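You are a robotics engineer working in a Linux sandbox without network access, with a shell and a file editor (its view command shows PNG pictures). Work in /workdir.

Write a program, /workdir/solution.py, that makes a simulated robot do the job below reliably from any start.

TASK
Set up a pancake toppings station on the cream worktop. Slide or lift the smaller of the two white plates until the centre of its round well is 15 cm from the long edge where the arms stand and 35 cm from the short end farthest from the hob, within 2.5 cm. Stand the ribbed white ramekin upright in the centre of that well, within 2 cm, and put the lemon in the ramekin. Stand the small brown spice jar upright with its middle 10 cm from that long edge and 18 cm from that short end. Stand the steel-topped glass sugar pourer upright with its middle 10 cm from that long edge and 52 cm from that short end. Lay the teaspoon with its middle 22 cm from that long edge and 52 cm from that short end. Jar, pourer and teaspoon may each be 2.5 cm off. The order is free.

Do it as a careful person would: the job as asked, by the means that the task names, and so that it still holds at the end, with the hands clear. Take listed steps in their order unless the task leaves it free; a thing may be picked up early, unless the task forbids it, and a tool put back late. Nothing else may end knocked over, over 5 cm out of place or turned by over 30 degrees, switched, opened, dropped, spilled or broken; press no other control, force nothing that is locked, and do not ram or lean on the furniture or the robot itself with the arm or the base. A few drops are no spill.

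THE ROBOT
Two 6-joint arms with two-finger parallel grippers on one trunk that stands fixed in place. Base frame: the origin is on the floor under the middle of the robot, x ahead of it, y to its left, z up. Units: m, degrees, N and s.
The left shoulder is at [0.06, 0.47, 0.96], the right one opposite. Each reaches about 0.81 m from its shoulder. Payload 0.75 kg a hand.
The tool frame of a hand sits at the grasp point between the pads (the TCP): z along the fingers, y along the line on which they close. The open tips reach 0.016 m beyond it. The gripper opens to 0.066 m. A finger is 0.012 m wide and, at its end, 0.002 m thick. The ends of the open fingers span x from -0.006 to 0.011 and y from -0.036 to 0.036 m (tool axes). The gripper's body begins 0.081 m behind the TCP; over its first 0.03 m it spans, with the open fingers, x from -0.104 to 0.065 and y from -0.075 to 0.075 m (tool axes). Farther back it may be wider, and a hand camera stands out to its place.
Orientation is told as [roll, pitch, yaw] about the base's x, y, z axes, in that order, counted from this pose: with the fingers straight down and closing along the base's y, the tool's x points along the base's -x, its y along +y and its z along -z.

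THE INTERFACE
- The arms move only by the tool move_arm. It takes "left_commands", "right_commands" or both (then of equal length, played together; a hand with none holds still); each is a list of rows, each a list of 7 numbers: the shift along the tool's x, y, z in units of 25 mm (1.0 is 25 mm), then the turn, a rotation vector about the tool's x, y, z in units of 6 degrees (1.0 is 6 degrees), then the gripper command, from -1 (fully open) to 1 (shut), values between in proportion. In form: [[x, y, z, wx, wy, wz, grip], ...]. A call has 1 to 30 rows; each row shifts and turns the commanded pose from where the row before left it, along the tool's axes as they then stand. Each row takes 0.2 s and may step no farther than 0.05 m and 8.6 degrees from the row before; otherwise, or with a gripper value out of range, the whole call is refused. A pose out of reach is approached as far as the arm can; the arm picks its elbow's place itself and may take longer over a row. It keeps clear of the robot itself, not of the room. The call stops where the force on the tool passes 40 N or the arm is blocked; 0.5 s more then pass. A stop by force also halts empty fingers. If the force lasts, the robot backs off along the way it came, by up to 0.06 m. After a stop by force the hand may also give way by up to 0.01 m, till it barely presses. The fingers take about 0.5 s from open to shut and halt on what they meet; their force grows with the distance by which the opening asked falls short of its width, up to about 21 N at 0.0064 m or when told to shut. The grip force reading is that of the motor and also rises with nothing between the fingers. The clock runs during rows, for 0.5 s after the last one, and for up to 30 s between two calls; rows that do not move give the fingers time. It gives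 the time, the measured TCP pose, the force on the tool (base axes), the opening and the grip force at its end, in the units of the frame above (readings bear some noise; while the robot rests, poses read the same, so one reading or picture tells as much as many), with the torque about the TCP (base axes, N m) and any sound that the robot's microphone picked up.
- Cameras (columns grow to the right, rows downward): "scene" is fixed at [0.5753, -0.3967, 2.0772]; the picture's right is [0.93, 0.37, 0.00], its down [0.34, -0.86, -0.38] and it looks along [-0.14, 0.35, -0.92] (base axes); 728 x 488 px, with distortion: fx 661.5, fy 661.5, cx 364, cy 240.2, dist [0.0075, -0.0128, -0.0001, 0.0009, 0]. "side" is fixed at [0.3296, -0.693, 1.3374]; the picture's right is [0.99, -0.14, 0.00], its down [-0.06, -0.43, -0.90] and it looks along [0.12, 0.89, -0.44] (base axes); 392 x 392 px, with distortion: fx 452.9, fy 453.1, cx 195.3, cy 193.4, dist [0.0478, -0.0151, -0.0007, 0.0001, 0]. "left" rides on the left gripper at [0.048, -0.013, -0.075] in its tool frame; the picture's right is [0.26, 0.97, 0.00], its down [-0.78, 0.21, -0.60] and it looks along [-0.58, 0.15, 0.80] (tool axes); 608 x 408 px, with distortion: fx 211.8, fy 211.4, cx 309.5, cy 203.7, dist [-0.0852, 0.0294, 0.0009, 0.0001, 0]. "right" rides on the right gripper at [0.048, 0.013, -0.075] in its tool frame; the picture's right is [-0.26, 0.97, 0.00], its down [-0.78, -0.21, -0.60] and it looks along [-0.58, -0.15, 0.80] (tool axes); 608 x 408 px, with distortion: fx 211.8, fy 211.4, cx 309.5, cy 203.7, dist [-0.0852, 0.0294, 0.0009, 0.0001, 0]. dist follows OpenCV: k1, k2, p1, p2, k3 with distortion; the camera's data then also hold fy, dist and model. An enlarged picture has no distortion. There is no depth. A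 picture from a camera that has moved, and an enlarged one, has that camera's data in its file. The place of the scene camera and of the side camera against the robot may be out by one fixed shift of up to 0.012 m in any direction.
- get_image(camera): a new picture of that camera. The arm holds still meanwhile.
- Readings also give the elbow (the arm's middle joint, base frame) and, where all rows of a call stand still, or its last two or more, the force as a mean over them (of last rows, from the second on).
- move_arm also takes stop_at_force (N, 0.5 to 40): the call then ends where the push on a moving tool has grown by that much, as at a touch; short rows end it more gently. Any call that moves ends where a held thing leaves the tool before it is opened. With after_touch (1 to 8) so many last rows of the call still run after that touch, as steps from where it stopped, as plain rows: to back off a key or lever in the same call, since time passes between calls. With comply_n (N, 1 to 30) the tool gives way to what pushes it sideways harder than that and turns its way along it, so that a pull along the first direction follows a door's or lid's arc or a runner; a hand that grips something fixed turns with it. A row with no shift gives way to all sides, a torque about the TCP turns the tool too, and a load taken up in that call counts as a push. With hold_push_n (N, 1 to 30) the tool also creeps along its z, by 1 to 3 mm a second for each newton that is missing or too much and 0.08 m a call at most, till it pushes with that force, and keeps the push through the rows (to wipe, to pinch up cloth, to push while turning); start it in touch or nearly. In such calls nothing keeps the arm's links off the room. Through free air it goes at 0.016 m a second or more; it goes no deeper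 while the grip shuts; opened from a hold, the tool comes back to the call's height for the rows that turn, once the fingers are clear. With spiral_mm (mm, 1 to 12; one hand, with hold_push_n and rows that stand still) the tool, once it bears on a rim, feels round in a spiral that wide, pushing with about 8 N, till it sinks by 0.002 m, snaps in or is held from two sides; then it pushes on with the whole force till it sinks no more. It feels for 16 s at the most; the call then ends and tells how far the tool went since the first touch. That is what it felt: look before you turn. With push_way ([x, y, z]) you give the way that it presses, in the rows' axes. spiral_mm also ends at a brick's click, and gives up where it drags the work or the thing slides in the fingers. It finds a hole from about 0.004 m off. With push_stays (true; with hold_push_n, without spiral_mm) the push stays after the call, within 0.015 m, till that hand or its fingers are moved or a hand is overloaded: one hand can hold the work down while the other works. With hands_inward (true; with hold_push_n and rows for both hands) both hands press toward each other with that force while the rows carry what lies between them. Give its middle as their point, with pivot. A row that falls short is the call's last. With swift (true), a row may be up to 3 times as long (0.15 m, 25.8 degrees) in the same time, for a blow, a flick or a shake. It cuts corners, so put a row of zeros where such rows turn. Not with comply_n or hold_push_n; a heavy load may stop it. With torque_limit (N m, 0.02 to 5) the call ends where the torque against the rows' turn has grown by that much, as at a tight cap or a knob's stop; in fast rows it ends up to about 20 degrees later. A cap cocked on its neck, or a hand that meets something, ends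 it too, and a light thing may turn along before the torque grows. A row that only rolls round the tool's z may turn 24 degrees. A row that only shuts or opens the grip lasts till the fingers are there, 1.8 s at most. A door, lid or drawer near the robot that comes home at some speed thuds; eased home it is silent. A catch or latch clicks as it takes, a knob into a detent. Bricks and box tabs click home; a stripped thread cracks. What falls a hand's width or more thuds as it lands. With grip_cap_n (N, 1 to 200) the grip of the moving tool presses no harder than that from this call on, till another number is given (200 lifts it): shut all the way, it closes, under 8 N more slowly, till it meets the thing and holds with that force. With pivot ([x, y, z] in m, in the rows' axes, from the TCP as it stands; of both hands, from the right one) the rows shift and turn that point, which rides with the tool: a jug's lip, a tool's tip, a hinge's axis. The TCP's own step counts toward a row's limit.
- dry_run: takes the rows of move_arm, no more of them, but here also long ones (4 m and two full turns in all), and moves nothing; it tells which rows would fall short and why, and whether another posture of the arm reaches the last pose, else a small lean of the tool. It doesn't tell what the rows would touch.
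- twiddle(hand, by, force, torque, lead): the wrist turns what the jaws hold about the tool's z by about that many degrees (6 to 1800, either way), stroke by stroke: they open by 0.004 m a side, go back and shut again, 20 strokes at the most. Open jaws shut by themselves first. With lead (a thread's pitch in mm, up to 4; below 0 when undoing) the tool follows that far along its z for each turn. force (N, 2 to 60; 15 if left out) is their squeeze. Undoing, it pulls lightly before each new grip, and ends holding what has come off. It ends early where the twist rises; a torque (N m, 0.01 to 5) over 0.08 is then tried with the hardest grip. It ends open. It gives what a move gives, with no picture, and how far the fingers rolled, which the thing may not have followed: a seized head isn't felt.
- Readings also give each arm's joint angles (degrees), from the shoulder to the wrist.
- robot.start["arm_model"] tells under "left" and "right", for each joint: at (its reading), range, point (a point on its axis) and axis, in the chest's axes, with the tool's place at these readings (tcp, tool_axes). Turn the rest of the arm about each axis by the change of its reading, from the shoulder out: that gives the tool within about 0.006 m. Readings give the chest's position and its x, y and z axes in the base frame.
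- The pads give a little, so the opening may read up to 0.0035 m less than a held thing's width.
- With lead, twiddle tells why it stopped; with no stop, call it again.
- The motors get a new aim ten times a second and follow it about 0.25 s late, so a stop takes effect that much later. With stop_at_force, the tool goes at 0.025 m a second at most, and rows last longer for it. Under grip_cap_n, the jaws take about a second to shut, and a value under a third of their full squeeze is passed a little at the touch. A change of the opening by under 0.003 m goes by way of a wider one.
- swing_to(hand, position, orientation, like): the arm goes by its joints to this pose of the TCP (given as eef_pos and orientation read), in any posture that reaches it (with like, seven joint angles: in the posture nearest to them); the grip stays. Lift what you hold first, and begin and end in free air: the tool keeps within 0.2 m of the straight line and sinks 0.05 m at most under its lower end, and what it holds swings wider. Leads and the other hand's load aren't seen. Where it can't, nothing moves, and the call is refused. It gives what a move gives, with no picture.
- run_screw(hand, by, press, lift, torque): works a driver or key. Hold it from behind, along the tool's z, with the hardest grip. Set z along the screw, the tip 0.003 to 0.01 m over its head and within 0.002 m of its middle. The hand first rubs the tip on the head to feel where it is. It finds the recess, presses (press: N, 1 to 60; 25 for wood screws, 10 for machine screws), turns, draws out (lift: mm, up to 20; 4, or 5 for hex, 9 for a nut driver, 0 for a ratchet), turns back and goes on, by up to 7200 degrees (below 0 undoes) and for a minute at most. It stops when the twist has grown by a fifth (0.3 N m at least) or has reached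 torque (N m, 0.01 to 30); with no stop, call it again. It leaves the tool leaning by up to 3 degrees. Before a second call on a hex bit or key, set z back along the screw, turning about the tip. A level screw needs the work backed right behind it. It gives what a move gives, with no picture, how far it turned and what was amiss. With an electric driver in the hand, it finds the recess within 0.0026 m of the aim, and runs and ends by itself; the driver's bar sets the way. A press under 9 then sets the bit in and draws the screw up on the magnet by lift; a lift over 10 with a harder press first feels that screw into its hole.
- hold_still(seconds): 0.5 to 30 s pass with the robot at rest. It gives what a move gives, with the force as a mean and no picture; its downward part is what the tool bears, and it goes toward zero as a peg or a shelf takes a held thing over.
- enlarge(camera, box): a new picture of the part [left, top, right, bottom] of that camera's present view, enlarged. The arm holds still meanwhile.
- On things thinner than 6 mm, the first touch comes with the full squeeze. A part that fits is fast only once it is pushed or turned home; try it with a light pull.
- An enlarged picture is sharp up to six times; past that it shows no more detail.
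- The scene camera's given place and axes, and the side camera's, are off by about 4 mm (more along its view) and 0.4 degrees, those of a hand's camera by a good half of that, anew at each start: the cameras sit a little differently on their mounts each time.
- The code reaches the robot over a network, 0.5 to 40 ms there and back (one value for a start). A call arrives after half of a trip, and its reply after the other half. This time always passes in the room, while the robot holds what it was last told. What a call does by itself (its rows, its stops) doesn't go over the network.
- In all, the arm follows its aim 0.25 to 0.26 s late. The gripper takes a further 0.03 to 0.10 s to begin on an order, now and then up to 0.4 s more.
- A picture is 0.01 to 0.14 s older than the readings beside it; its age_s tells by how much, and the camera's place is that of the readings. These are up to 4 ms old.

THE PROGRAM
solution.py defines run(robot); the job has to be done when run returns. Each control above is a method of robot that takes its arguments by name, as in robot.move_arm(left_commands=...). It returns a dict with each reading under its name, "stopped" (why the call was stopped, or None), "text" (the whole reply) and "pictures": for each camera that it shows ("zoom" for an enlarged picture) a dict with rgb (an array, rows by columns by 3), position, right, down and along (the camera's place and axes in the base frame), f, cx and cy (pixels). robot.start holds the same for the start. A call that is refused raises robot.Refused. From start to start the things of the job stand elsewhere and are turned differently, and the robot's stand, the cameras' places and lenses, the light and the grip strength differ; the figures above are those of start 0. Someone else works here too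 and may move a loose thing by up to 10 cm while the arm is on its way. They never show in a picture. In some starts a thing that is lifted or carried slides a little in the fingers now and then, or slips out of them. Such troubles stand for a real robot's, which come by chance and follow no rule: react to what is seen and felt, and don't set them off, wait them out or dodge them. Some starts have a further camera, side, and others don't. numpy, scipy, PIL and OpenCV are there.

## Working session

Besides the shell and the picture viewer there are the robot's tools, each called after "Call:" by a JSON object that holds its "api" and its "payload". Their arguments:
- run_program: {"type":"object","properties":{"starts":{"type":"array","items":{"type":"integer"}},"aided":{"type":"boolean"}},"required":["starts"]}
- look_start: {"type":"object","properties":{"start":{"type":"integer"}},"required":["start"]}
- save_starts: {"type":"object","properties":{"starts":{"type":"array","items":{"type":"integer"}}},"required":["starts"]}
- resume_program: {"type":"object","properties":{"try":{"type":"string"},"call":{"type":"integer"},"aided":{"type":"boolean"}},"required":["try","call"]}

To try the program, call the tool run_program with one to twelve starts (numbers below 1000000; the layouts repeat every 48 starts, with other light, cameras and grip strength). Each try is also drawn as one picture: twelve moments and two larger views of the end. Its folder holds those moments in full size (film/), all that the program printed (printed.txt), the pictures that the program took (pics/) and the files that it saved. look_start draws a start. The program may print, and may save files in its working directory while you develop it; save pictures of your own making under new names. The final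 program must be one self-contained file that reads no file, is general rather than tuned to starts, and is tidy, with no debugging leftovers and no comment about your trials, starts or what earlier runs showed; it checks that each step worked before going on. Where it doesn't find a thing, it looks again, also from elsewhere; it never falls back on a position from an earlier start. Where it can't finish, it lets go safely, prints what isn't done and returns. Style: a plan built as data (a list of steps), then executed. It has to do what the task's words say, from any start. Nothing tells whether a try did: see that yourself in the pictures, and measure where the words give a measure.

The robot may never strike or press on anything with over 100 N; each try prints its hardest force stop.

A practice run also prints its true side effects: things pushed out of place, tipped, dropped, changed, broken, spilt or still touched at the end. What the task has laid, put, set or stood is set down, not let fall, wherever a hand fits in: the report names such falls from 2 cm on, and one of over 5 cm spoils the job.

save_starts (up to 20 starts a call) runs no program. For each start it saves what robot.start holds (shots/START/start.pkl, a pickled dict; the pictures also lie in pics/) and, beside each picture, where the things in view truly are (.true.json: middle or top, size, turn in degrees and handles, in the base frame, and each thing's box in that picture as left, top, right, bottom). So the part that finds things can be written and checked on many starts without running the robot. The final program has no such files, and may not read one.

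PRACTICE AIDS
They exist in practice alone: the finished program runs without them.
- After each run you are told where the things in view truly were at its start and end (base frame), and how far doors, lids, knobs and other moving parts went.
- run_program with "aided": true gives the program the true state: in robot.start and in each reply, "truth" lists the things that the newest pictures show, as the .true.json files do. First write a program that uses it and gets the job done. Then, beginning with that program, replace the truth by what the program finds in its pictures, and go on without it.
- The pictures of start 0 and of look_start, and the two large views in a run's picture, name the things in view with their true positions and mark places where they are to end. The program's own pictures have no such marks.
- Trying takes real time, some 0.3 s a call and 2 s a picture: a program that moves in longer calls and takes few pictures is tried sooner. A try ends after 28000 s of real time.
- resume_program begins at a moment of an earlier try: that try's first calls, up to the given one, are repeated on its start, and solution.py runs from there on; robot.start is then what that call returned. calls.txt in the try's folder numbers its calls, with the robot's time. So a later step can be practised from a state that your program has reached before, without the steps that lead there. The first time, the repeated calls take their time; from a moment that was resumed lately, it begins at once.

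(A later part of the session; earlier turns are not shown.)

```bash
cd /workdir && ls . src dev && wc -l src/*.py && cat src/a_head.py src/b_things.py
```

```text
.:
build.py
dev
lg
mont.py
pics
runs
shots
solution.py
src
start0
summ.py
v

dev:
base0.py
devtail.py
e1.py
e2.py
e3.py
ed.py
f1.py
g1.py
k1.py
kin0.py
lib.py
p1.py
s1.py
show.py
t1.py
t2.py
t3.py
t4.py
t5.py
t6.py
vis0.py
vis1.py

src:
a_head.py
b_things.py
c_view.py
d_survey.py
e_arm.py
f_ways.py
g_job.py
h_plan.py
   89 src/a_head.py
   72 src/b_things.py
  209 src/c_view.py
  134 src/d_survey.py
  254 src/e_arm.py
  165 src/f_ways.py
  146 src/g_job.py
  111 src/h_plan.py
 1180 total
"""Set up a pancake toppings station on the cream worktop.

The scene camera gives a map of the worktop and the six things. Each hand finds its own place in
that map with its camera, since the motor readings are degrees and millimetres off. The plan is a
list of steps; each is carried out, measured in a new picture and repeated if it does not hold.
Lengths are in metres, angles in radians, and poses are 4 x 4 matrices in the base frame.
"""
import copy
from dataclasses import dataclass, field, replace

import cv2
import numpy as np
from scipy.optimize import least_squares
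from scipy.spatial.transform import Rotation

DEG = np.pi / 180
UP = np.array([0.0, 0.0, 1.0])
TOP_Z = 0.85        # height of the worktop
TOP_WIDTH = 0.80    # from long edge to long edge
WORK_AREA = (0.62, 0.86)    # the part of it, from the corner, in which things are sought


# ---------------------------------------------------------------- geometry

def norm(v):
    return np.linalg.norm(v, axis=-1)


def unit(v):
    return v / np.maximum(norm(v), 1e-12)[..., None]


def wrap(angle):
    return (angle + np.pi) % (2 * np.pi) - np.pi


def turn(axis, angle):
    """Rotation about x, y or z (0, 1, 2); an array of angles gives an array of poses."""
    i, j = (axis + 1) % 3, (axis + 2) % 3
    pose = np.tile(np.eye(4), np.shape(angle) + (1, 1))
    pose[..., i, i] = pose[..., j, j] = np.cos(angle)
    pose[..., j, i] = np.sin(angle)
    pose[..., i, j] = -pose[..., j, i]
    return pose


def shift(vector):
    pose = np.tile(np.eye(4), np.shape(vector)[:-1] + (1, 1))
    pose[..., :3, 3] = vector
    return pose


def apply(pose, points):
    return points @ np.swapaxes(pose[..., :3, :3], -1, -2) + pose[..., None, :3, 3]


def nudge(pose, twist):
    """Shift a pose by twist[:3] and turn it about its own origin by twist[3:] (base axes)."""
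    out = np.array(pose)
    out[..., :3, :3] = Rotation.from_rotvec(twist[3:]).as_matrix() @ pose[..., :3, :3]
    out[..., :3, 3] += twist[:3]
    return out


def twist_between(a, b):
    return np.r_[b[:3, 3] - a[:3, 3], Rotation.from_matrix(b[:3, :3] @ a[:3, :3].T).as_rotvec()]


def straight(*poses, step=0.01):
    """Closely spaced poses along the straight lines through the given ones."""
    path = [poses[0]]
    for a, b in zip(poses, poses[1:]):
        twist = twist_between(a, b)
        count = int(max(norm(twist[:3]), 0.15 * norm(twist[3:])) / step) + 1
        path += [nudge(a, twist * k / count) for k in range(1, count + 1)]


def grid(*axes):
    """Every combination of the values, as one flat array for each axis."""
    return [a.ravel() for a in np.meshgrid(*axes, indexing="ij")]


def lathe(*profile):
    """Points on a body of revolution about z, from (radius, height) pairs."""
    a = np.linspace(0, 2 * np.pi, 48, endpoint=False)
    return np.vstack([np.column_stack([r * np.cos(a), r * np.sin(a), z + 0 * a]) for r, z in profile])


# ---------------------------------------------------------------- the things

# Colour cues: weights on red, green and blue, each taken relative to the worktop's colour.
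BRIGHT = np.array([0.5, 0.5, 0.0], np.float32)
YELLOW = np.array([0.0, 1.0, -1.0], np.float32)
RED = np.array([1.0, -1.0, 0.0], np.float32)


@dataclass(frozen=True)
class Kind:
    radius: float
    height: float
    parts: tuple        # (points of a convex part, cue that is higher inside its outline than outside)
    discs: tuple = ()   # footprint of a long thing, as (place along its x, radius)
    floor: float = 0.0  # of a dish: the height at which things rest in it

    @property
    def footprint(self):
        return self.discs or ((0.0, self.radius),)


def lemon_body():
    s = np.sin(np.linspace(-1.5, 1.5, 25))
    return lathe(*zip(0.0289 * (1 - abs(s) ** 2.2) ** (1 / 2.2), 0.0385 * s))[:, [2, 0, 1]] + 0.0283 * UP


def spoon_handle():
    spine = [(0.018, 0.002, 0.011), (-0.02, 0.003, 0.009), (-0.062, 0.0046, 0.004), (-0.07, 0.002, 0.004)]
    return np.array([(x, side * w, z) for x, w, z in spine for side in (-1, 1)])


KINDS = {
    "plate": Kind(0.100, 0.020, ((lathe((0.0992, 0.019)), 6 * BRIGHT - 12 * YELLOW),), floor=0.006),
    "ramekin": Kind(0.045, 0.046, ((lathe((0.0442, 0.044)), 4 * BRIGHT - 10 * YELLOW),
                                   (lathe((0.0395, 0.0445)), -8 * BRIGHT)), floor=0.011),
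    "jar": Kind(0.0215, 0.103, ((lathe((0.0188, 0.1005), (0.018, 0.1025), (0.0208, 0.072), (0.0208, 0.056)),
                                 -1.5 * BRIGHT + 4 * RED),)),
    "pourer": Kind(0.034, 0.135, ((lathe((0.0265, 0.124), (0.0145, 0.1335)), -3 * BRIGHT),
                                  (lathe((0.028, 0.086), (0.031, 0.005)), -7 * BRIGHT))),
    "lemon": Kind(0.042, 0.057, ((lemon_body(), 3 * YELLOW),), ((-0.012, 0.029), (0.012, 0.029))),
    "spoon": Kind(0.070, 0.014, ((spoon_handle(), -3 * BRIGHT),
                                 (lathe((1, 0.009)) * [0.0235, 0.0145, 1] + [0.0465, 0, 0], -3 * BRIGHT)),
                  ((0.055, 0.015), (0.037, 0.015)) + tuple((x, 0.006) for x in np.arange(-0.064, 0.02, 0.01))),
}


@dataclass(eq=False)
class Thing:
    name: str
    at: np.ndarray      # the point under its middle on which it rests
    yaw: float = 0.0

    @property
    def kind(self):
        return KINDS[self.name]

    @property
    def pose(self):
        return shift(self.at) @ turn(2, self.yaw)

    def bears(self, other):
        """Whether this is a dish that the other thing is in."""
        inside = norm((other.at - self.at)[:2]) < self.kind.radius
        return self.kind.floor > 0 and other.name not in (self.name, "plate") and inside

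    def cylinders(self):
        """The room it takes, as rows of x, y, radius and top."""
        along, radius = np.transpose(self.kind.footprint)
        xy = self.at[:2] + along[:, None] * self.pose[:2, 0]
        return np.column_stack([xy, radius, np.full(len(xy), self.at[2] + self.kind.height)])
```

```bash
cd /workdir && cat src/c_view.py src/d_survey.py
```

```text
# ---------------------------------------------------------------- pictures

def sample(image, uv):
    return cv2.remap(image, uv.astype(np.float32), None, cv2.INTER_LINEAR)


def outline(cloud, eye, count=64):
    """Points and tangents along the outline of a convex cloud as seen from the eye."""
    rays = cloud - eye
    ahead = unit(rays.mean(0))
    across = unit(np.cross(ahead, [1, 0.3, 0.1]))
    uv = rays @ np.column_stack([across, np.cross(ahead, across)]) / np.maximum(rays @ ahead, 1e-3)[:, None]
    hull = cv2.convexHull((uv * 1e4).astype(np.float32), returnPoints=False)[:, 0]
    hull = np.r_[hull, hull[0]]
    arc = np.r_[0, np.cumsum(norm(np.diff(uv[hull], axis=0)))]
    even = np.linspace(0, arc[-1], count, endpoint=False)
    points = np.column_stack([np.interp(even, arc, cloud[hull, i]) for i in range(3)])
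    return points, unit(np.roll(points, -1, 0) - np.roll(points, 1, 0))


def edge_line(a, b, eye, count):
    """Points and tangents from a to b, evenly spaced as seen from the eye."""
    tangent = unit(b - a)
    foot = (eye - a) @ tangent
    distance = norm(eye - a - foot * tangent)
    ends = np.arctan((np.array([0, norm(b - a)]) - foot) / distance)
    along = foot + distance * np.tan(np.linspace(*ends, count))
    return a + along[:, None] * tangent, np.tile(tangent, (count, 1))


@dataclass
class Match:
    """Points of a model's outline, paired with the edge that a picture shows near them."""
    points: np.ndarray
    pixels: np.ndarray
    normals: np.ndarray
    score: float    # 0 to 1: how clearly the edge shows where the outline is in view
    share: float    # how much of the outline is in view

    def misfit(self, view, moved=np.eye(4)):
        return ((view.project(apply(moved, self.points)) - self.pixels) * self.normals).sum(1)


class View:
    """A picture with its camera."""

    def __init__(self, picture):
        self.rgb = np.asarray(picture["rgb"], np.float32)
        self.pose = shift(picture["position"])
        axes = np.column_stack([picture["right"], picture["down"], picture["along"]])
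        self.pose[:3, :3] = Rotation.from_matrix(axes).as_matrix()
        self.focal = np.array([picture["f"], picture.get("fy", picture["f"])])
        self.centre = np.array([picture["cx"], picture["cy"]]) - 0.5
        self.dist = np.array(picture.get("dist", np.zeros(5)), float)
        self.usable = np.ones(self.rgb.shape[:2], np.float32)
        self.colour = self.rgb / np.percentile(self.rgb, 85, axis=(0, 1)).astype(np.float32)

    @property
    def eye(self):
        return self.pose[:3, 3]

    def seen_from(self, pose):
        view = copy.copy(self)
        view.pose = pose
        return view

    def without(self, *clouds, margin):
        """The view with what the convex clouds cover, and so many pixels around it, left out."""
        view = copy.copy(self)
        covered = np.zeros(self.usable.shape, np.uint8)
        for cloud in clouds:
            cv2.fillConvexPoly(covered, cv2.convexHull(self.project(cloud).clip(-3000, 3000).astype(np.int32)), 1)
        view.usable = self.usable * (1 - cv2.dilate(covered, np.ones((2 * margin + 1,) * 2, np.uint8)))
        return view

    def project(self, points):
        local = (points - self.eye) @ self.pose[:3, :3]
        x, y = (local[..., i] / np.maximum(local[..., 2], 1e-4) for i in (0, 1))
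        k1, k2, p1, p2, k3 = self.dist
        r2 = x * x + y * y
        gain = 1 + r2 * (k1 + r2 * (k2 + r2 * k3))
        bent = [x * gain + 2 * p1 * x * y + p2 * (r2 + 2 * x * x),
                y * gain + 2 * p2 * x * y + p1 * (r2 + 2 * y * y)]
        return np.stack(bent, -1) * self.focal + self.centre

    def on_plane(self, pixels, z):
        """Where the rays through the pixels meet the level z."""
        flat = ((np.asarray(pixels, float) - self.centre) / self.focal).reshape(-1, 1, 2)
        flat = cv2.undistortPoints(flat, np.eye(3), self.dist)[:, 0]
        rays = np.column_stack([flat, np.ones(len(flat))]) @ self.pose[:3, :3].T
        return self.eye + rays * ((z - self.eye[2]) / np.minimum(rays[:, 2], -1e-6))[:, None]

    def balance(self, corner):
        """Express the colours relative to the worktop's."""
        u, v = grid(np.arange(4, self.rgb.shape[1], 8), np.arange(4, self.rgb.shape[0], 8))
        local = apply(np.linalg.inv(corner), self.on_plane(np.column_stack([u, v]), TOP_Z))[:, :2]
        on_top = (local > 0).all(1) & (local < [TOP_WIDTH, WORK_AREA[1]]).all(1) & (self.usable[v, u] > 0)
        if on_top.sum() > 30:
            colours = self.rgb[v[on_top], u[on_top]]
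            colours = colours[colours[:, 1] >= np.percentile(colours[:, 1], 35)]
            self.colour = self.rgb / np.maximum(np.median(colours, axis=0), 1)

    def match(self, points, tangents, cue, reach, line=False, blockers=()):
        """Slide an outline by up to reach pixels onto the picture's edges. None if it is out of view."""
        pixels = self.project(points)
        along = unit(self.project(points + 1e-4 * tangents) - pixels)
        normals = np.column_stack([along[:, 1], -along[:, 0]])
        seen = (sample(self.usable, pixels[None])[0] > 0.9) & ((points - self.eye) @ self.pose[:3, 2] > 0.015)
        if len(blockers):
            way = self.eye - points
            steps = np.linspace(0.02, 0.9, 24)[:, None, None] * np.minimum(1, 0.25 / norm(way))[:, None]
            seen &= cylinder_distance(points + steps * way, blockers).min(0) > 0
        if seen.sum() < 10:
            return None
        points, pixels, normals = points[seen], pixels[seen], normals[seen]

        half = int(1.5 * reach) + 7
        across = pixels[:, None] + np.arange(-half, half + 1)[None, :, None] * normals[:, None]
        step = np.array([[0.15, 0.4, 0.45, 0, -0.45, -0.4, -0.15]], np.float32)
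        edge = cv2.filter2D(sample(self.colour, across) @ cue.astype(np.float32), -1, step)
        edge *= cv2.erode(sample(self.usable, across), np.ones((1, 7), np.uint8)) > 0.9
        strength = np.tanh(np.maximum(edge, 0))
        strength = (strength + cv2.dilate(strength, np.ones((1, 3), np.uint8))) / 2

        basis = normals
        if line:
            far = norm(pixels - pixels[0]) / norm(pixels[-1] - pixels[0])
            basis = np.column_stack([1 - far, far])
        slides = np.column_stack(grid(*[np.arange(-reach, reach + 1)] * 2))
        columns = np.rint(slides @ basis.T).astype(int) + half
        rows = np.arange(len(points))
        scores = strength[rows, columns].mean(1)
        best = columns[(scores - 0.03 * (norm(slides) / reach) ** 2).argmax()]
        best = best + edge[rows[:, None], best[:, None] + np.arange(-2, 3)].argmax(1) - 2
        before, peak, after = (edge[rows, best + k] for k in (-1, 0, 1))
        good = (peak > 0.25) & (peak >= before) & (peak >= after)
        offset = best - half + 0.5 * (before - after) / np.minimum(before - 2 * peak + after, -1e-6)
        found = pixels + offset[:, None] * normals
        return Match(points[good], found[good], normals[good], float(scores.max()), float(seen.mean()))

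    def match_thing(self, thing, reach, others=(), pose=None):
        """Matches for those of a thing's parts that are in view and not behind the other things."""
        pose = thing.pose if pose is None else pose
        blockers = cylinders_of(t for t in others if t.name not in (thing.name, "plate", "spoon"))
        found = (self.match(*outline(apply(pose, cloud), self.eye), cue, reach, blockers=blockers)
                 for cloud, cue in thing.kind.parts)
        return [m for m in found if m]

    def match_worktop(self, corner, reach, others=(), edges=3):
        """Matches for the near long edge, the short end and the far long edge."""
        ends = apply(corner, np.array([[0, 0.8, 0], [0, 0, 0], [TOP_WIDTH, 0, 0], [TOP_WIDTH, 1.1, 0]]))
        found = (self.match(*edge_line(ends[k + 1], ends[k], self.eye, 120), 3 * BRIGHT, reach, True,
                            cylinders_of(others)) for k in range(edges))
        return [m for m in found if m and m.score > 0.4]

    def fit_pose(self, thing, pose, give, reaches, others=()):
        """Refine a thing's pose, which may be off by about the twist give. Returns it and how well it shows."""
        x, score = np.zeros(6), 0.0
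        for reach in reaches:
            matches = self.match_thing(thing, reach, others, nudge(pose, x * give))
            if sum(len(m.points) for m in matches) < 12:
                return pose, 0.0
            back = np.linalg.inv(nudge(pose, x * give))
            x = robust_fit(lambda y: [m.misfit(self, nudge(pose, y * give) @ back) for m in matches], x, reach)[0]
            score = np.average([m.score for m in matches], weights=[m.share for m in matches])
        return nudge(pose, x * give), float(score)

    def fit_thing(self, thing, reaches, others=(), lift=0.0):
        """The same for a thing at rest, whose height may seem off by about lift."""
        give = np.array([0.02, 0.02, lift, 0, 0, 0.3 if thing.kind.discs else 0])
        pose, score = self.fit_pose(thing, thing.pose, give, reaches, others)
        return Thing(thing.name, pose[:3, 3], np.arctan2(pose[1, 0], pose[0, 0])), score


def robust_fit(misfits, x, reach):
    """Least squares that ignores stray edge points. x is in units of its expected size.

    Returns x and its covariance.
    """
    scale = max(0.8, reach / 5)
    for _ in range(6):
        residual = np.concatenate(misfits(x))
        slope = np.column_stack([(np.concatenate(misfits(x + 1e-3 * e)) - residual) / 1e-3 for e in np.eye(len(x))])
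        step = np.zeros(len(x))
        for widen in (4, 2, 1, 1):
            weight = 0.15 / (1 + ((residual + slope @ step) / (widen * scale)) ** 2)
            information = slope.T @ (weight[:, None] * slope) + np.eye(len(x))
            step = -np.linalg.solve(information, slope.T @ (weight * residual) + x)
        x = x + step
        if abs(slope @ step).max() < 0.1:
            break
    return x, np.linalg.inv(information)


def cylinders_of(things):
    return np.vstack([np.zeros((0, 4))] + [t.cylinders() for t in things])


def cylinder_distance(points, cylinders):
    """Distance from each point to the nearest of the upright cylinders; negative inside one."""
    nearest = np.full(points.shape[:-1], np.inf)
    for x, y, radius, top in cylinders:
        beside = np.hypot(points[..., 0] - x, points[..., 1] - y) - radius
        above = points[..., 2] - top
        outside = np.hypot(np.maximum(beside, 0), np.maximum(above, 0))
        nearest = np.minimum(nearest, outside + np.minimum(np.maximum(beside, above), 0))
    return nearest


# ---------------------------------------------------------------- finding things

CELL = 0.002    # grid of the plan views in which things are sought
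CLEAR_SCORE = 0.42


def find_corner(view):
    """The worktop's corner as a pose: x runs away from the arms' long edge, y toward the hob.

    The view's camera is corrected on the way, so that the worktop is square and of its true width.
    """
    grey = cv2.GaussianBlur(view.rgb.mean(2), (0, 0), 1).astype(np.uint8)
    bright = cv2.threshold(grey, 0, 1, cv2.THRESH_OTSU)[1]
    border = max(cv2.findContours(bright, cv2.RETR_EXTERNAL, cv2.CHAIN_APPROX_NONE)[0], key=cv2.contourArea)[:, 0]
    border = border[(border > 2).all(1) & (border < np.array(grey.shape[::-1]) - 3).all(1)]
    if len(border) < 100:
        return None
    points = view.on_plane(border, TOP_Z)

    def candidate(angle):
        local = apply(turn(2, -angle), points)[:, :2]
        least = np.percentile(local, 3, axis=0)
        return (abs(local - least) < 0.004).sum(), turn(2, angle) @ shift([*least, TOP_Z])

    corner = max(map(candidate, np.arange(-30, 30, 0.25) * DEG), key=lambda c: c[0])[1]

    def moved(x):
        return shift([0.02 * x[0], 0.02 * x[1], 0]) @ turn(2, 0.05 * x[2])

    def seen(x):
        return view.seen_from(nudge(view.pose, np.array([0, 0, 0.01 * x[3], 0.004 * x[4], 0.004 * x[5], 0])))

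    x = np.zeros(6)
    for reach in (8, 3):
        if len(seen(x).match_worktop(moved(x) @ corner, reach, edges=2)) < 2:
            return None
        matches = seen(x).match_worktop(moved(x) @ corner, reach)
        back = np.linalg.inv(moved(x))
        x = robust_fit(lambda y: [m.misfit(seen(y), moved(y) @ back) for m in matches], x, reach)[0]
    LOG('corner', (moved(x) @ corner)[:3, 3].round(4), x.round(2), len(matches))
    view.pose = seen(x).pose
    return moved(x) @ corner


def plan_view(view, corner, height):
    """The picture laid out on a level grid at a height over the worktop, and the grid's points on the worktop."""
    x, y = np.meshgrid(np.arange(-0.04, WORK_AREA[0], CELL), np.arange(-0.04, WORK_AREA[1], CELL))
    points = apply(corner, np.dstack([x, y, 0 * x]))
    pixels = view.project(points + height * UP)
    behind = view.eye + (points + height * UP - view.eye) * (view.eye[2] - TOP_Z) / (view.eye[2] - TOP_Z - height)
    on_top = (apply(np.linalg.inv(corner), behind)[..., :2] > 0.004).all(2) & (sample(view.usable, pixels) > 0.9)
    return sample(view.colour, pixels), on_top, points


def stencil(points, size):
    """The filled outline of points about the origin, as a kernel for a plan view."""
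    kernel = np.zeros((2 * size + 1,) * 2, np.uint8)
    hull = cv2.convexHull(np.rint((points[:, :2] / CELL + size) * 16).astype(np.int32))
    return cv2.fillConvexPoly(kernel, hull, 1, shift=4).astype(np.float32)


def blob_score(mask, stencils):
    """How fully the mask covers all the stencils and leaves a band around them empty."""
    whole = np.maximum.reduce(stencils)
    band = cv2.dilate(whole, np.ones((11, 11))) - cv2.dilate(whole, np.ones((5, 5)))
    inside = np.prod([np.maximum(cv2.filter2D(mask, -1, s / s.sum()), 0) for s in stencils], axis=0)
    return inside ** (1 / len(stencils)) - cv2.filter2D(mask, -1, band / band.sum())


def ring_score(image, radius):
    """How evenly the image falls off outward across a circle about each cell."""
    size = int(radius / CELL) + 3
    x, y = np.meshgrid(*[np.arange(-size, size + 1, dtype=np.float32)] * 2)
    distance = np.maximum(np.hypot(x, y), 1)
    ring = np.maximum(0, 1 - abs(distance - radius / CELL))
    dx, dy = (cv2.Sobel(image, -1, *order, scale=0.35) for order in ((1, 0), (0, 1)))
    slope = np.hypot(dx, dy) + 1e-6
    return -sum(cv2.filter2D(d * np.tanh(slope) / slope, -1, ring * k / distance / ring.sum())
                for d, k in ((dx, x), (dy, y)))


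def likely_places(view, corner, name):
    """The few places in the picture that look most like the thing."""
    kind = KINDS[name]
    height = kind.parts[0][0][:, 2].mean() if kind.discs else kind.parts[0][0][0, 2]
    colour, on_top, points = plan_view(view, corner, height)
    light, yellow, red = colour @ BRIGHT, colour @ YELLOW, colour @ RED
    steel = on_top & (red < 0.15 * light + 0.02) & (yellow < 0.3)
    if name == "spoon":
        around = cv2.morphologyEx(np.minimum(light, 1), cv2.MORPH_CLOSE, np.ones((17, 17), np.uint8))
        mask = np.clip((around - light - 0.1) / 0.25, 0, 1) * steel
    else:
        mask = {"lemon": (yellow > 0.5 * colour[..., 1]) & (yellow > 0.25),
                "jar": (red > 0.22 * light) & (red > 0.06) & (yellow < 0.3),
                "pourer": steel & (light < 0.55)}.get(name, on_top).astype(np.float32)

    yaws = np.zeros(1)
    if kind.discs:
        yaws = np.arange(0, 360, 4) * DEG if name == "spoon" else np.arange(0, 180, 15) * DEG
        size = int(kind.radius / CELL) + 7
        scores = np.array([blob_score(mask, [stencil(apply(turn(2, yaw), cloud), size) for cloud, _ in kind.parts])
                           for yaw in yaws])
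    else:
        rims = [(cloud[0, 0], cue) for cloud, cue in kind.parts if abs(cloud[0, 2] - height) < 0.002]
        disc = stencil(lathe((rims[0][0], 0)), int(kind.radius / CELL) + 1)
        filled = np.clip(2 * cv2.filter2D(mask, -1, disc / disc.sum()), 0, 1)
        scores = np.mean([ring_score(colour @ cue, radius) for radius, cue in rims], axis=0)[None] * filled

    best, places = scores.max(0), []
    floor = max(0.12, 0.6 * best.max())
    while len(places) < 3 and best.max() > floor:
        cell = np.unravel_index(best.argmax(), best.shape)
        places.append((Thing(name, points[cell], yaws[scores[:, cell[0], cell[1]].argmax()]), best[cell]))
        best[norm(points - points[cell]) < 0.02] = 0
    return places


def rest_height(thing, others):
    return max([TOP_Z] + [t.at[2] + t.kind.floor for t in others if t.bears(thing)])


def find_thing(view, corner, name, others):
    """The thing as the picture shows it, or None. The others may hide parts of it or lie under it."""
    found = []
    for thing, likeness in likely_places(view, corner, name):
        ray = view.eye - thing.at
        thing.at = thing.at + ray / ray[2] * (rest_height(thing, others) - TOP_Z)
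        thing, score = view.fit_thing(thing, (5, 3, 2), others)
        if score > CLEAR_SCORE:
            found.append((score + likeness, thing))
        LOG('   cand', name, thing.at.round(3), round(float(likeness), 2), round(score, 2))
    return max(found, key=lambda f: f[0])[1] if found else None
```

```bash
cd /workdir && cat src/e_arm.py
```

```text
# ---------------------------------------------------------------- the arms

OPEN = 0.066
DOWN = turn(1, np.pi)   # fingers straight down
FRICTION = np.array([0.16, 1.0, 0.4, 0.2, 0.25, 0.2]) * DEG     # how far each joint trails its aim
JOINT_RANGE = np.array([[-170, -150, 21, -110, 15, -150], [170, -11, 150, 110, 121, 150]]) * DEG
EASY_RANGE = np.array([[-120, -120, 50, -30, 35, -50], [120, -18, 125, 30, 105, 50]]) * DEG
STRETCHED = 35 * DEG        # with the elbow straighter than this, friction alone may read as a large force
TRAVEL_Z = TOP_Z + 0.17     # an empty hand crosses the worktop wholly above this


class Setback(Exception):
    """A step cannot go on as it was planned."""


def hand_balls(opening):
    """The room a hand takes, as rows of x, y, z and radius in its tool frame. The fingers come first."""
    finger = [(0.003, 0.002, 0.011, 0.005), (0.002, 0.005, 0.0, 0.009), (0, 0.010, -0.016, 0.014),
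              (0, 0.015, -0.04, 0.023), (0, 0.017, -0.065, 0.028)]
    fingers = [(x, side * (opening / 2 + y), z, r) for x, y, z, r in finger for side in (-1, 1)]
    rail = [(x, y, -0.098, 0.022) for x in (-0.012, 0.012) for y in (-0.06, -0.03, 0.03, 0.06)]
    cameras = [(0.05, -0.013, -0.078, 0.017), (0.05, 0.013, -0.078, 0.017), (-0.075, 0, -0.11, 0.036)]
    return np.array(fingers + rail + cameras + [(0, 0, -0.125, 0.04), (0, 0, -0.19, 0.047)])


def fingertip_outline(side, eye):
    """Points and tangents on the outline that an open finger's end shows to the hand camera (tool frame)."""
    corners = np.array([(12.1, 11, -4), (8.2, 2, 16), (8.2, 0.3, 16), (-1.7, 0.3, 16), (-12, 3, -14)]) / 1000
    corners = (corners + [0, OPEN / 2, 0]) * [1, side, 1]
    lines = [edge_line(*corners[[i, j][::side]], eye, 14) for i, j in ((0, 1), (2, 3), (3, 4))]
    return np.vstack([points[1:-1] for points, _ in lines]), -np.vstack([tangents[1:-1] for _, tangents in lines])


class Arm:
    """One arm. Its poses are true ones, in the map's frame: the readings plus the error that its camera finds."""

    def __init__(self, robot, side):
        self.robot, self.side = robot, side
        self.sign = 1 if side == "left" else -1
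        model = robot.start["arm_model"][side]
        joints = np.array([model["point"][i] for i in (1, 3, 5)] + [model["tcp"]])
        self.shoulder = joints[0] + robot.start["chest position"]
        self.lengths = norm(np.diff(joints, axis=0))
        self.error = np.zeros(9)    # six joint offsets and a shift
        self.doubt = np.diag(np.r_[np.array([1, 1, 1, 2.5, 2.5, 2.5]) * DEG, 0.012, 0.012, 0.003] ** 2)
        self.read(robot.start)
        self.aim = self.pose
        self.opening = OPEN
        self.lead = np.zeros(6)
        self.heading = np.zeros(6)
        self.looked_at = None
        self.mount = np.linalg.inv(self.pose) @ View(robot.start["pictures"][side]).pose
        self.mount[:3, 3] = 0.048, -0.013 * self.sign, -0.076

    def read(self, reply):
        pose = shift(reply[f"{self.side}_eef_pos"])
        pose[:3, :3] = Rotation.from_euler("xyz", reply[f"{self.side}_orientation"], degrees=True).as_matrix()
        self.joints = self.inverse(pose @ DOWN)
        self.width = reply[f"{self.side}_gripper_width"]

    # -- kinematics

    def forward(self, joints):
        pose = shift(self.shoulder)
        upper, fore, hand = self.lengths
        for k, (axis, length) in enumerate(((2, 0), (1, upper), (1, fore), (0, 0), (1, 0), (0, hand))):
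            pose = pose @ turn(axis, joints[..., k]) @ shift([length, 0, 0])
        return pose @ turn(1, np.pi / 2)

    def wrist(self, poses):
        return poses[..., :3, 3] - self.lengths[2] * poses[..., :3, 2] - self.shoulder

    def inverse(self, poses):
        upper, fore, _ = self.lengths
        wrist = self.wrist(poses)
        swing = np.arctan2(wrist[..., 1], wrist[..., 0])
        elbow = np.arccos(np.clip((norm(wrist) ** 2 - upper ** 2 - fore ** 2) / (2 * upper * fore), -1, 1))
        pitch = -np.arcsin(unit(wrist)[..., 2]) - np.arctan2(fore * np.sin(elbow), upper + fore * np.cos(elbow))
        m = turn(1, -pitch - elbow) @ turn(2, -swing) @ poses @ turn(1, -np.pi / 2)
        return np.stack([swing, pitch, elbow, np.arctan2(m[..., 1, 0], -m[..., 2, 0]),
                         np.arccos(np.clip(m[..., 0, 0], -1, 1)), np.arctan2(m[..., 0, 1], m[..., 0, 2])], -1)

    def pose_with(self, error):
        return shift(error[6:]) @ self.forward(self.joints + error[:6])

    @property
    def pose(self):
        return self.pose_with(self.error)

    def joints_for(self, poses):
        return self.inverse(shift(-self.error[6:]) @ poses) - self.error[:6]

    def strain(self, poses):
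        """How awkward the poses are for the arm: 0 when easy, 1 or more near a limit, infinite past it."""
        joints = self.joints_for(poses)
        excess = ((joints[..., None, :] - EASY_RANGE) / (JOINT_RANGE - EASY_RANGE)).max(-2).clip(0)
        stretch = (STRETCHED - joints[..., 2]).clip(0) / (5 * DEG)
        return np.where(excess.max(-1) > 1, np.inf, (excess ** 2).sum(-1) + stretch)

    def above(self, poses):
        """The poses raised to travelling height and drawn in as far as the reach demands."""
        balls = hand_balls(OPEN)
        lowest = (apply(poses, balls[:, :3])[..., 2] - balls[:, 3]).min(-1)
        poses = shift(np.maximum(TRAVEL_Z - lowest, 0)[..., None] * UP) @ poses
        wrist = self.wrist(poses) - self.error[6:]
        outward = wrist * [1, 1, 0]
        excess = norm(outward) - np.sqrt(np.maximum(0.565 ** 2 - wrist[..., 2] ** 2, 0))
        return shift(-np.maximum(excess, 0)[..., None] * unit(outward)) @ poses

    def facing(self, x, y, z, tilt=0.0):
        """The pose at a point with the hand turned away from the shoulder."""
        bearing = np.arctan2(y - self.shoulder[1], x - self.shoulder[0])
        return shift([x, y, z]) @ turn(2, bearing) @ turn(1, -tilt) @ DOWN

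    # -- motion

    def send(self, aims, **options):
        rows = []
        for aim in aims:
            twist = twist_between(self.aim, aim)
            count = int(max(norm(twist[:3]) / 0.048, norm(twist[3:]) / (8.3 * DEG))) + 1
            for _ in range(count):
                local = twist.reshape(2, 3) @ self.aim[:3, :3] / count / [[0.025], [6 * DEG]]
                rows.append(local.ravel().tolist() + [float(1 - 2 * self.opening / OPEN)])
                self.aim = nudge(self.aim, twist / count)
        for first in range(0, len(rows), 30):
            reply = self.robot.move_arm(**{f"{self.side}_commands": rows[first:first + 30]}, **options)
            self.read(reply)
            if reply["stopped"] or "out of reach" in reply["text"]:
                self.aim = self.forward(self.joints)
                raise Setback(reply["stopped"] or "out of reach")

    def follow(self, path, speed, free=True):
        """Go along the path. After a move through free air, what lies between aim and reading is the new lead."""
        for _ in range(8):
            try:
                self.play(path, speed)
                break
            except Setback as stop:
                if "force" not in str(stop) or self.joints[2] > STRETCHED:
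                    raise
                reached = norm(path[:, :3, 3] - self.pose[:3, 3]).argmin()
                path = straight(self.pose, *path[min(reached + 1, len(path) - 1):])
        else:
            raise Setback("the arm does not get on")
        if free:
            self.lead = twist_between(self.forward(self.joints + FRICTION * self.heading), self.aim)
        LOG('  mv', self.side[0], path[-1][:3, 3].round(3), 'err', (twist_between(path[-1], self.pose) * [1e3, 1e3, 1e3, 57, 57, 57]).round(1), 'q', (self.joints / DEG).round(), 'lead', (self.lead[:3] * 1e3).round(), 'h', self.heading[1:3].round(1), '' if free else 'contact')

    def play(self, path, speed):
        """Send the path in stretches that start and end gently, with each joint's aim ahead by its friction."""
        joints = self.joints_for(path)
        seconds = np.maximum(norm(np.diff(path[:, :3, 3], axis=0)) / speed, norm(np.diff(joints, axis=0)) / 0.5)
        clock = np.r_[0, np.cumsum(seconds + 1e-6)]
        stretches = np.linspace(0, clock[-1], int(clock[-1] / 5) + 2)
        before = self.joints
        for begin, end in zip(stretches, stretches[1:]):
            phase = np.linspace(0, 1, int((end - begin) / 0.2) + 4)[1:]
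            aims = []
            for moment in begin + (end - begin) * phase ** 2 * (3 - 2 * phase):
                now = np.array([np.interp(moment, clock, column) for column in joints.T])
                self.heading = np.clip(self.heading + (now - before) / (0.2 * DEG), -1, 1)
                ahead = now + FRICTION * self.heading
                ahead[2] = max(ahead[2], 16 * DEG)
                aims.append(nudge(self.forward(ahead), self.lead))
                before = now
            self.send(aims)

    def settle(self, pose, within):
        for _ in range(3):
            if norm(self.pose[:3, 3] - pose[:3, 3]) > within:
                self.follow(straight(self.pose, pose), 0.03)

    def go(self, pose, speed=0.08, within=0.01):
        self.follow(straight(self.pose, pose), speed)
        self.settle(pose, within)

    def travel(self, pose):
        """Rise, then cross over everything to the pose at travelling height."""
        ends = self.inverse(self.above(np.array([self.pose, pose])))
        path = self.above(self.forward(np.linspace(*ends, 30)))
        if norm(path[0, :3, 3] - self.pose[:3, 3]) > 0.01:
            self.follow(straight(self.pose, path[0]), 0.1)
        self.follow(straight(self.pose, *path[1:]), 0.14)

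    def park(self):
        """Leave the worktop, so that the scene camera sees all of it."""
        pose = self.facing(0.14, 0.2 * self.sign, TOP_Z + 0.25)
        if norm(self.pose[:3, 3] - pose[:3, 3]) > 0.03:
            self.travel(pose)

    def grip(self, opening, **options):
        self.opening = min(opening, OPEN)
        self.send([self.aim] * 3, **options)
        LOG('  grip', self.side[0], round(opening, 4), '->', self.width)

    # -- the hand camera

    def picture(self):
        """A picture in the tool frame, with the fingers masked."""
        view = View(self.robot.get_image(camera=self.side)["pictures"][self.side]).seen_from(self.mount)
        if self.looked_at is None:
            view.pose = self.mount = self.find_mount(view)
        finger = np.array([(-4, 0, 16), (8, 0, 16), (8, 3, 16), (16, 25, -35), (28, 4, -45), (28, 30, -45),
                           (30, 30, -70), (-28, 5, -60), (-28, 5, -90)]) / 1000 + [0, self.width / 2, 0]
        return view.without(finger, finger * [1, -1, 1], margin=6)

    def find_mount(self, view):
        """Where the camera sits on the hand, from the open fingertips."""
        def seen(x):
            return view.seen_from(nudge(self.mount, x * np.repeat([0.003, 0.005], 3)))

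        x = np.zeros(6)
        for reach in (14, 4, 3):
            matches = [seen(x).match(*fingertip_outline(side, view.eye), -4 * BRIGHT, reach) for side in (-1, 1)]
            if not all(m and m.score > 0.4 for m in matches):
                return self.mount
            x = robust_fit(lambda y: [m.misfit(seen(y)) for m in matches], x, reach)[0]
        LOG('  mount', self.side[0], (x * 3).round(1), [round(m.score, 2) for m in matches])
        return seen(x).pose

    def look(self, corner, landmarks, things, load=()):
        """Take a picture and find the hand's place in it from the worktop's edges and the landmarks.

        The things may hide these, and so may the load: the parts of what the hand holds, in its tool frame.
        """
        whole = self.picture()
        view = whole.without(*load, margin=12)
        first = self.looked_at is None
        travelled = 0 if first else min(1, 0.15 + 2 * norm(self.joints - self.looked_at))
        self.looked_at = self.joints
        self.doubt += np.diag((travelled * np.r_[np.repeat([0.25, 0.6], 3) * DEG, [0.001] * 3]) ** 2)
        spread = np.linalg.cholesky(self.doubt)

        def seen(x):
            return view.seen_from(self.pose_with(self.error + spread @ x) @ self.mount)

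        x, doubt = np.zeros(9), np.eye(9)
        view = seen(x)
        view.balance(corner)
        for reach in (28, 10, 4, 3) if first else (12, 5, 3):
            now = seen(x)
            matches = now.match_worktop(corner, reach, things)
            matches += [m for t in landmarks for m in now.match_thing(t, reach, things) if m.score > CLEAR_SCORE]
            if matches:
                x, doubt = robust_fit(lambda y: [m.misfit(at) for at in [seen(y)] for m in matches], x, reach)
        view = seen(x)
        LOG('  look', self.side[0], 'jump', (twist_between(self.pose, self.pose_with(self.error + spread @ x)) * [1e3, 1e3, 1e3, 57, 57, 57]).round(1), 'n', len(matches), 'res', [float(np.median(abs(m.misfit(view))).round(1)) for m in matches if len(m.points)], 'e', ((self.error + spread @ x) * ([57] * 6 + [1e3] * 3)).round(1))
        self.error, self.doubt = self.error + spread @ x, spread @ doubt @ spread.T
        view.usable = whole.usable
        SNAP(view, things)
        return view
```

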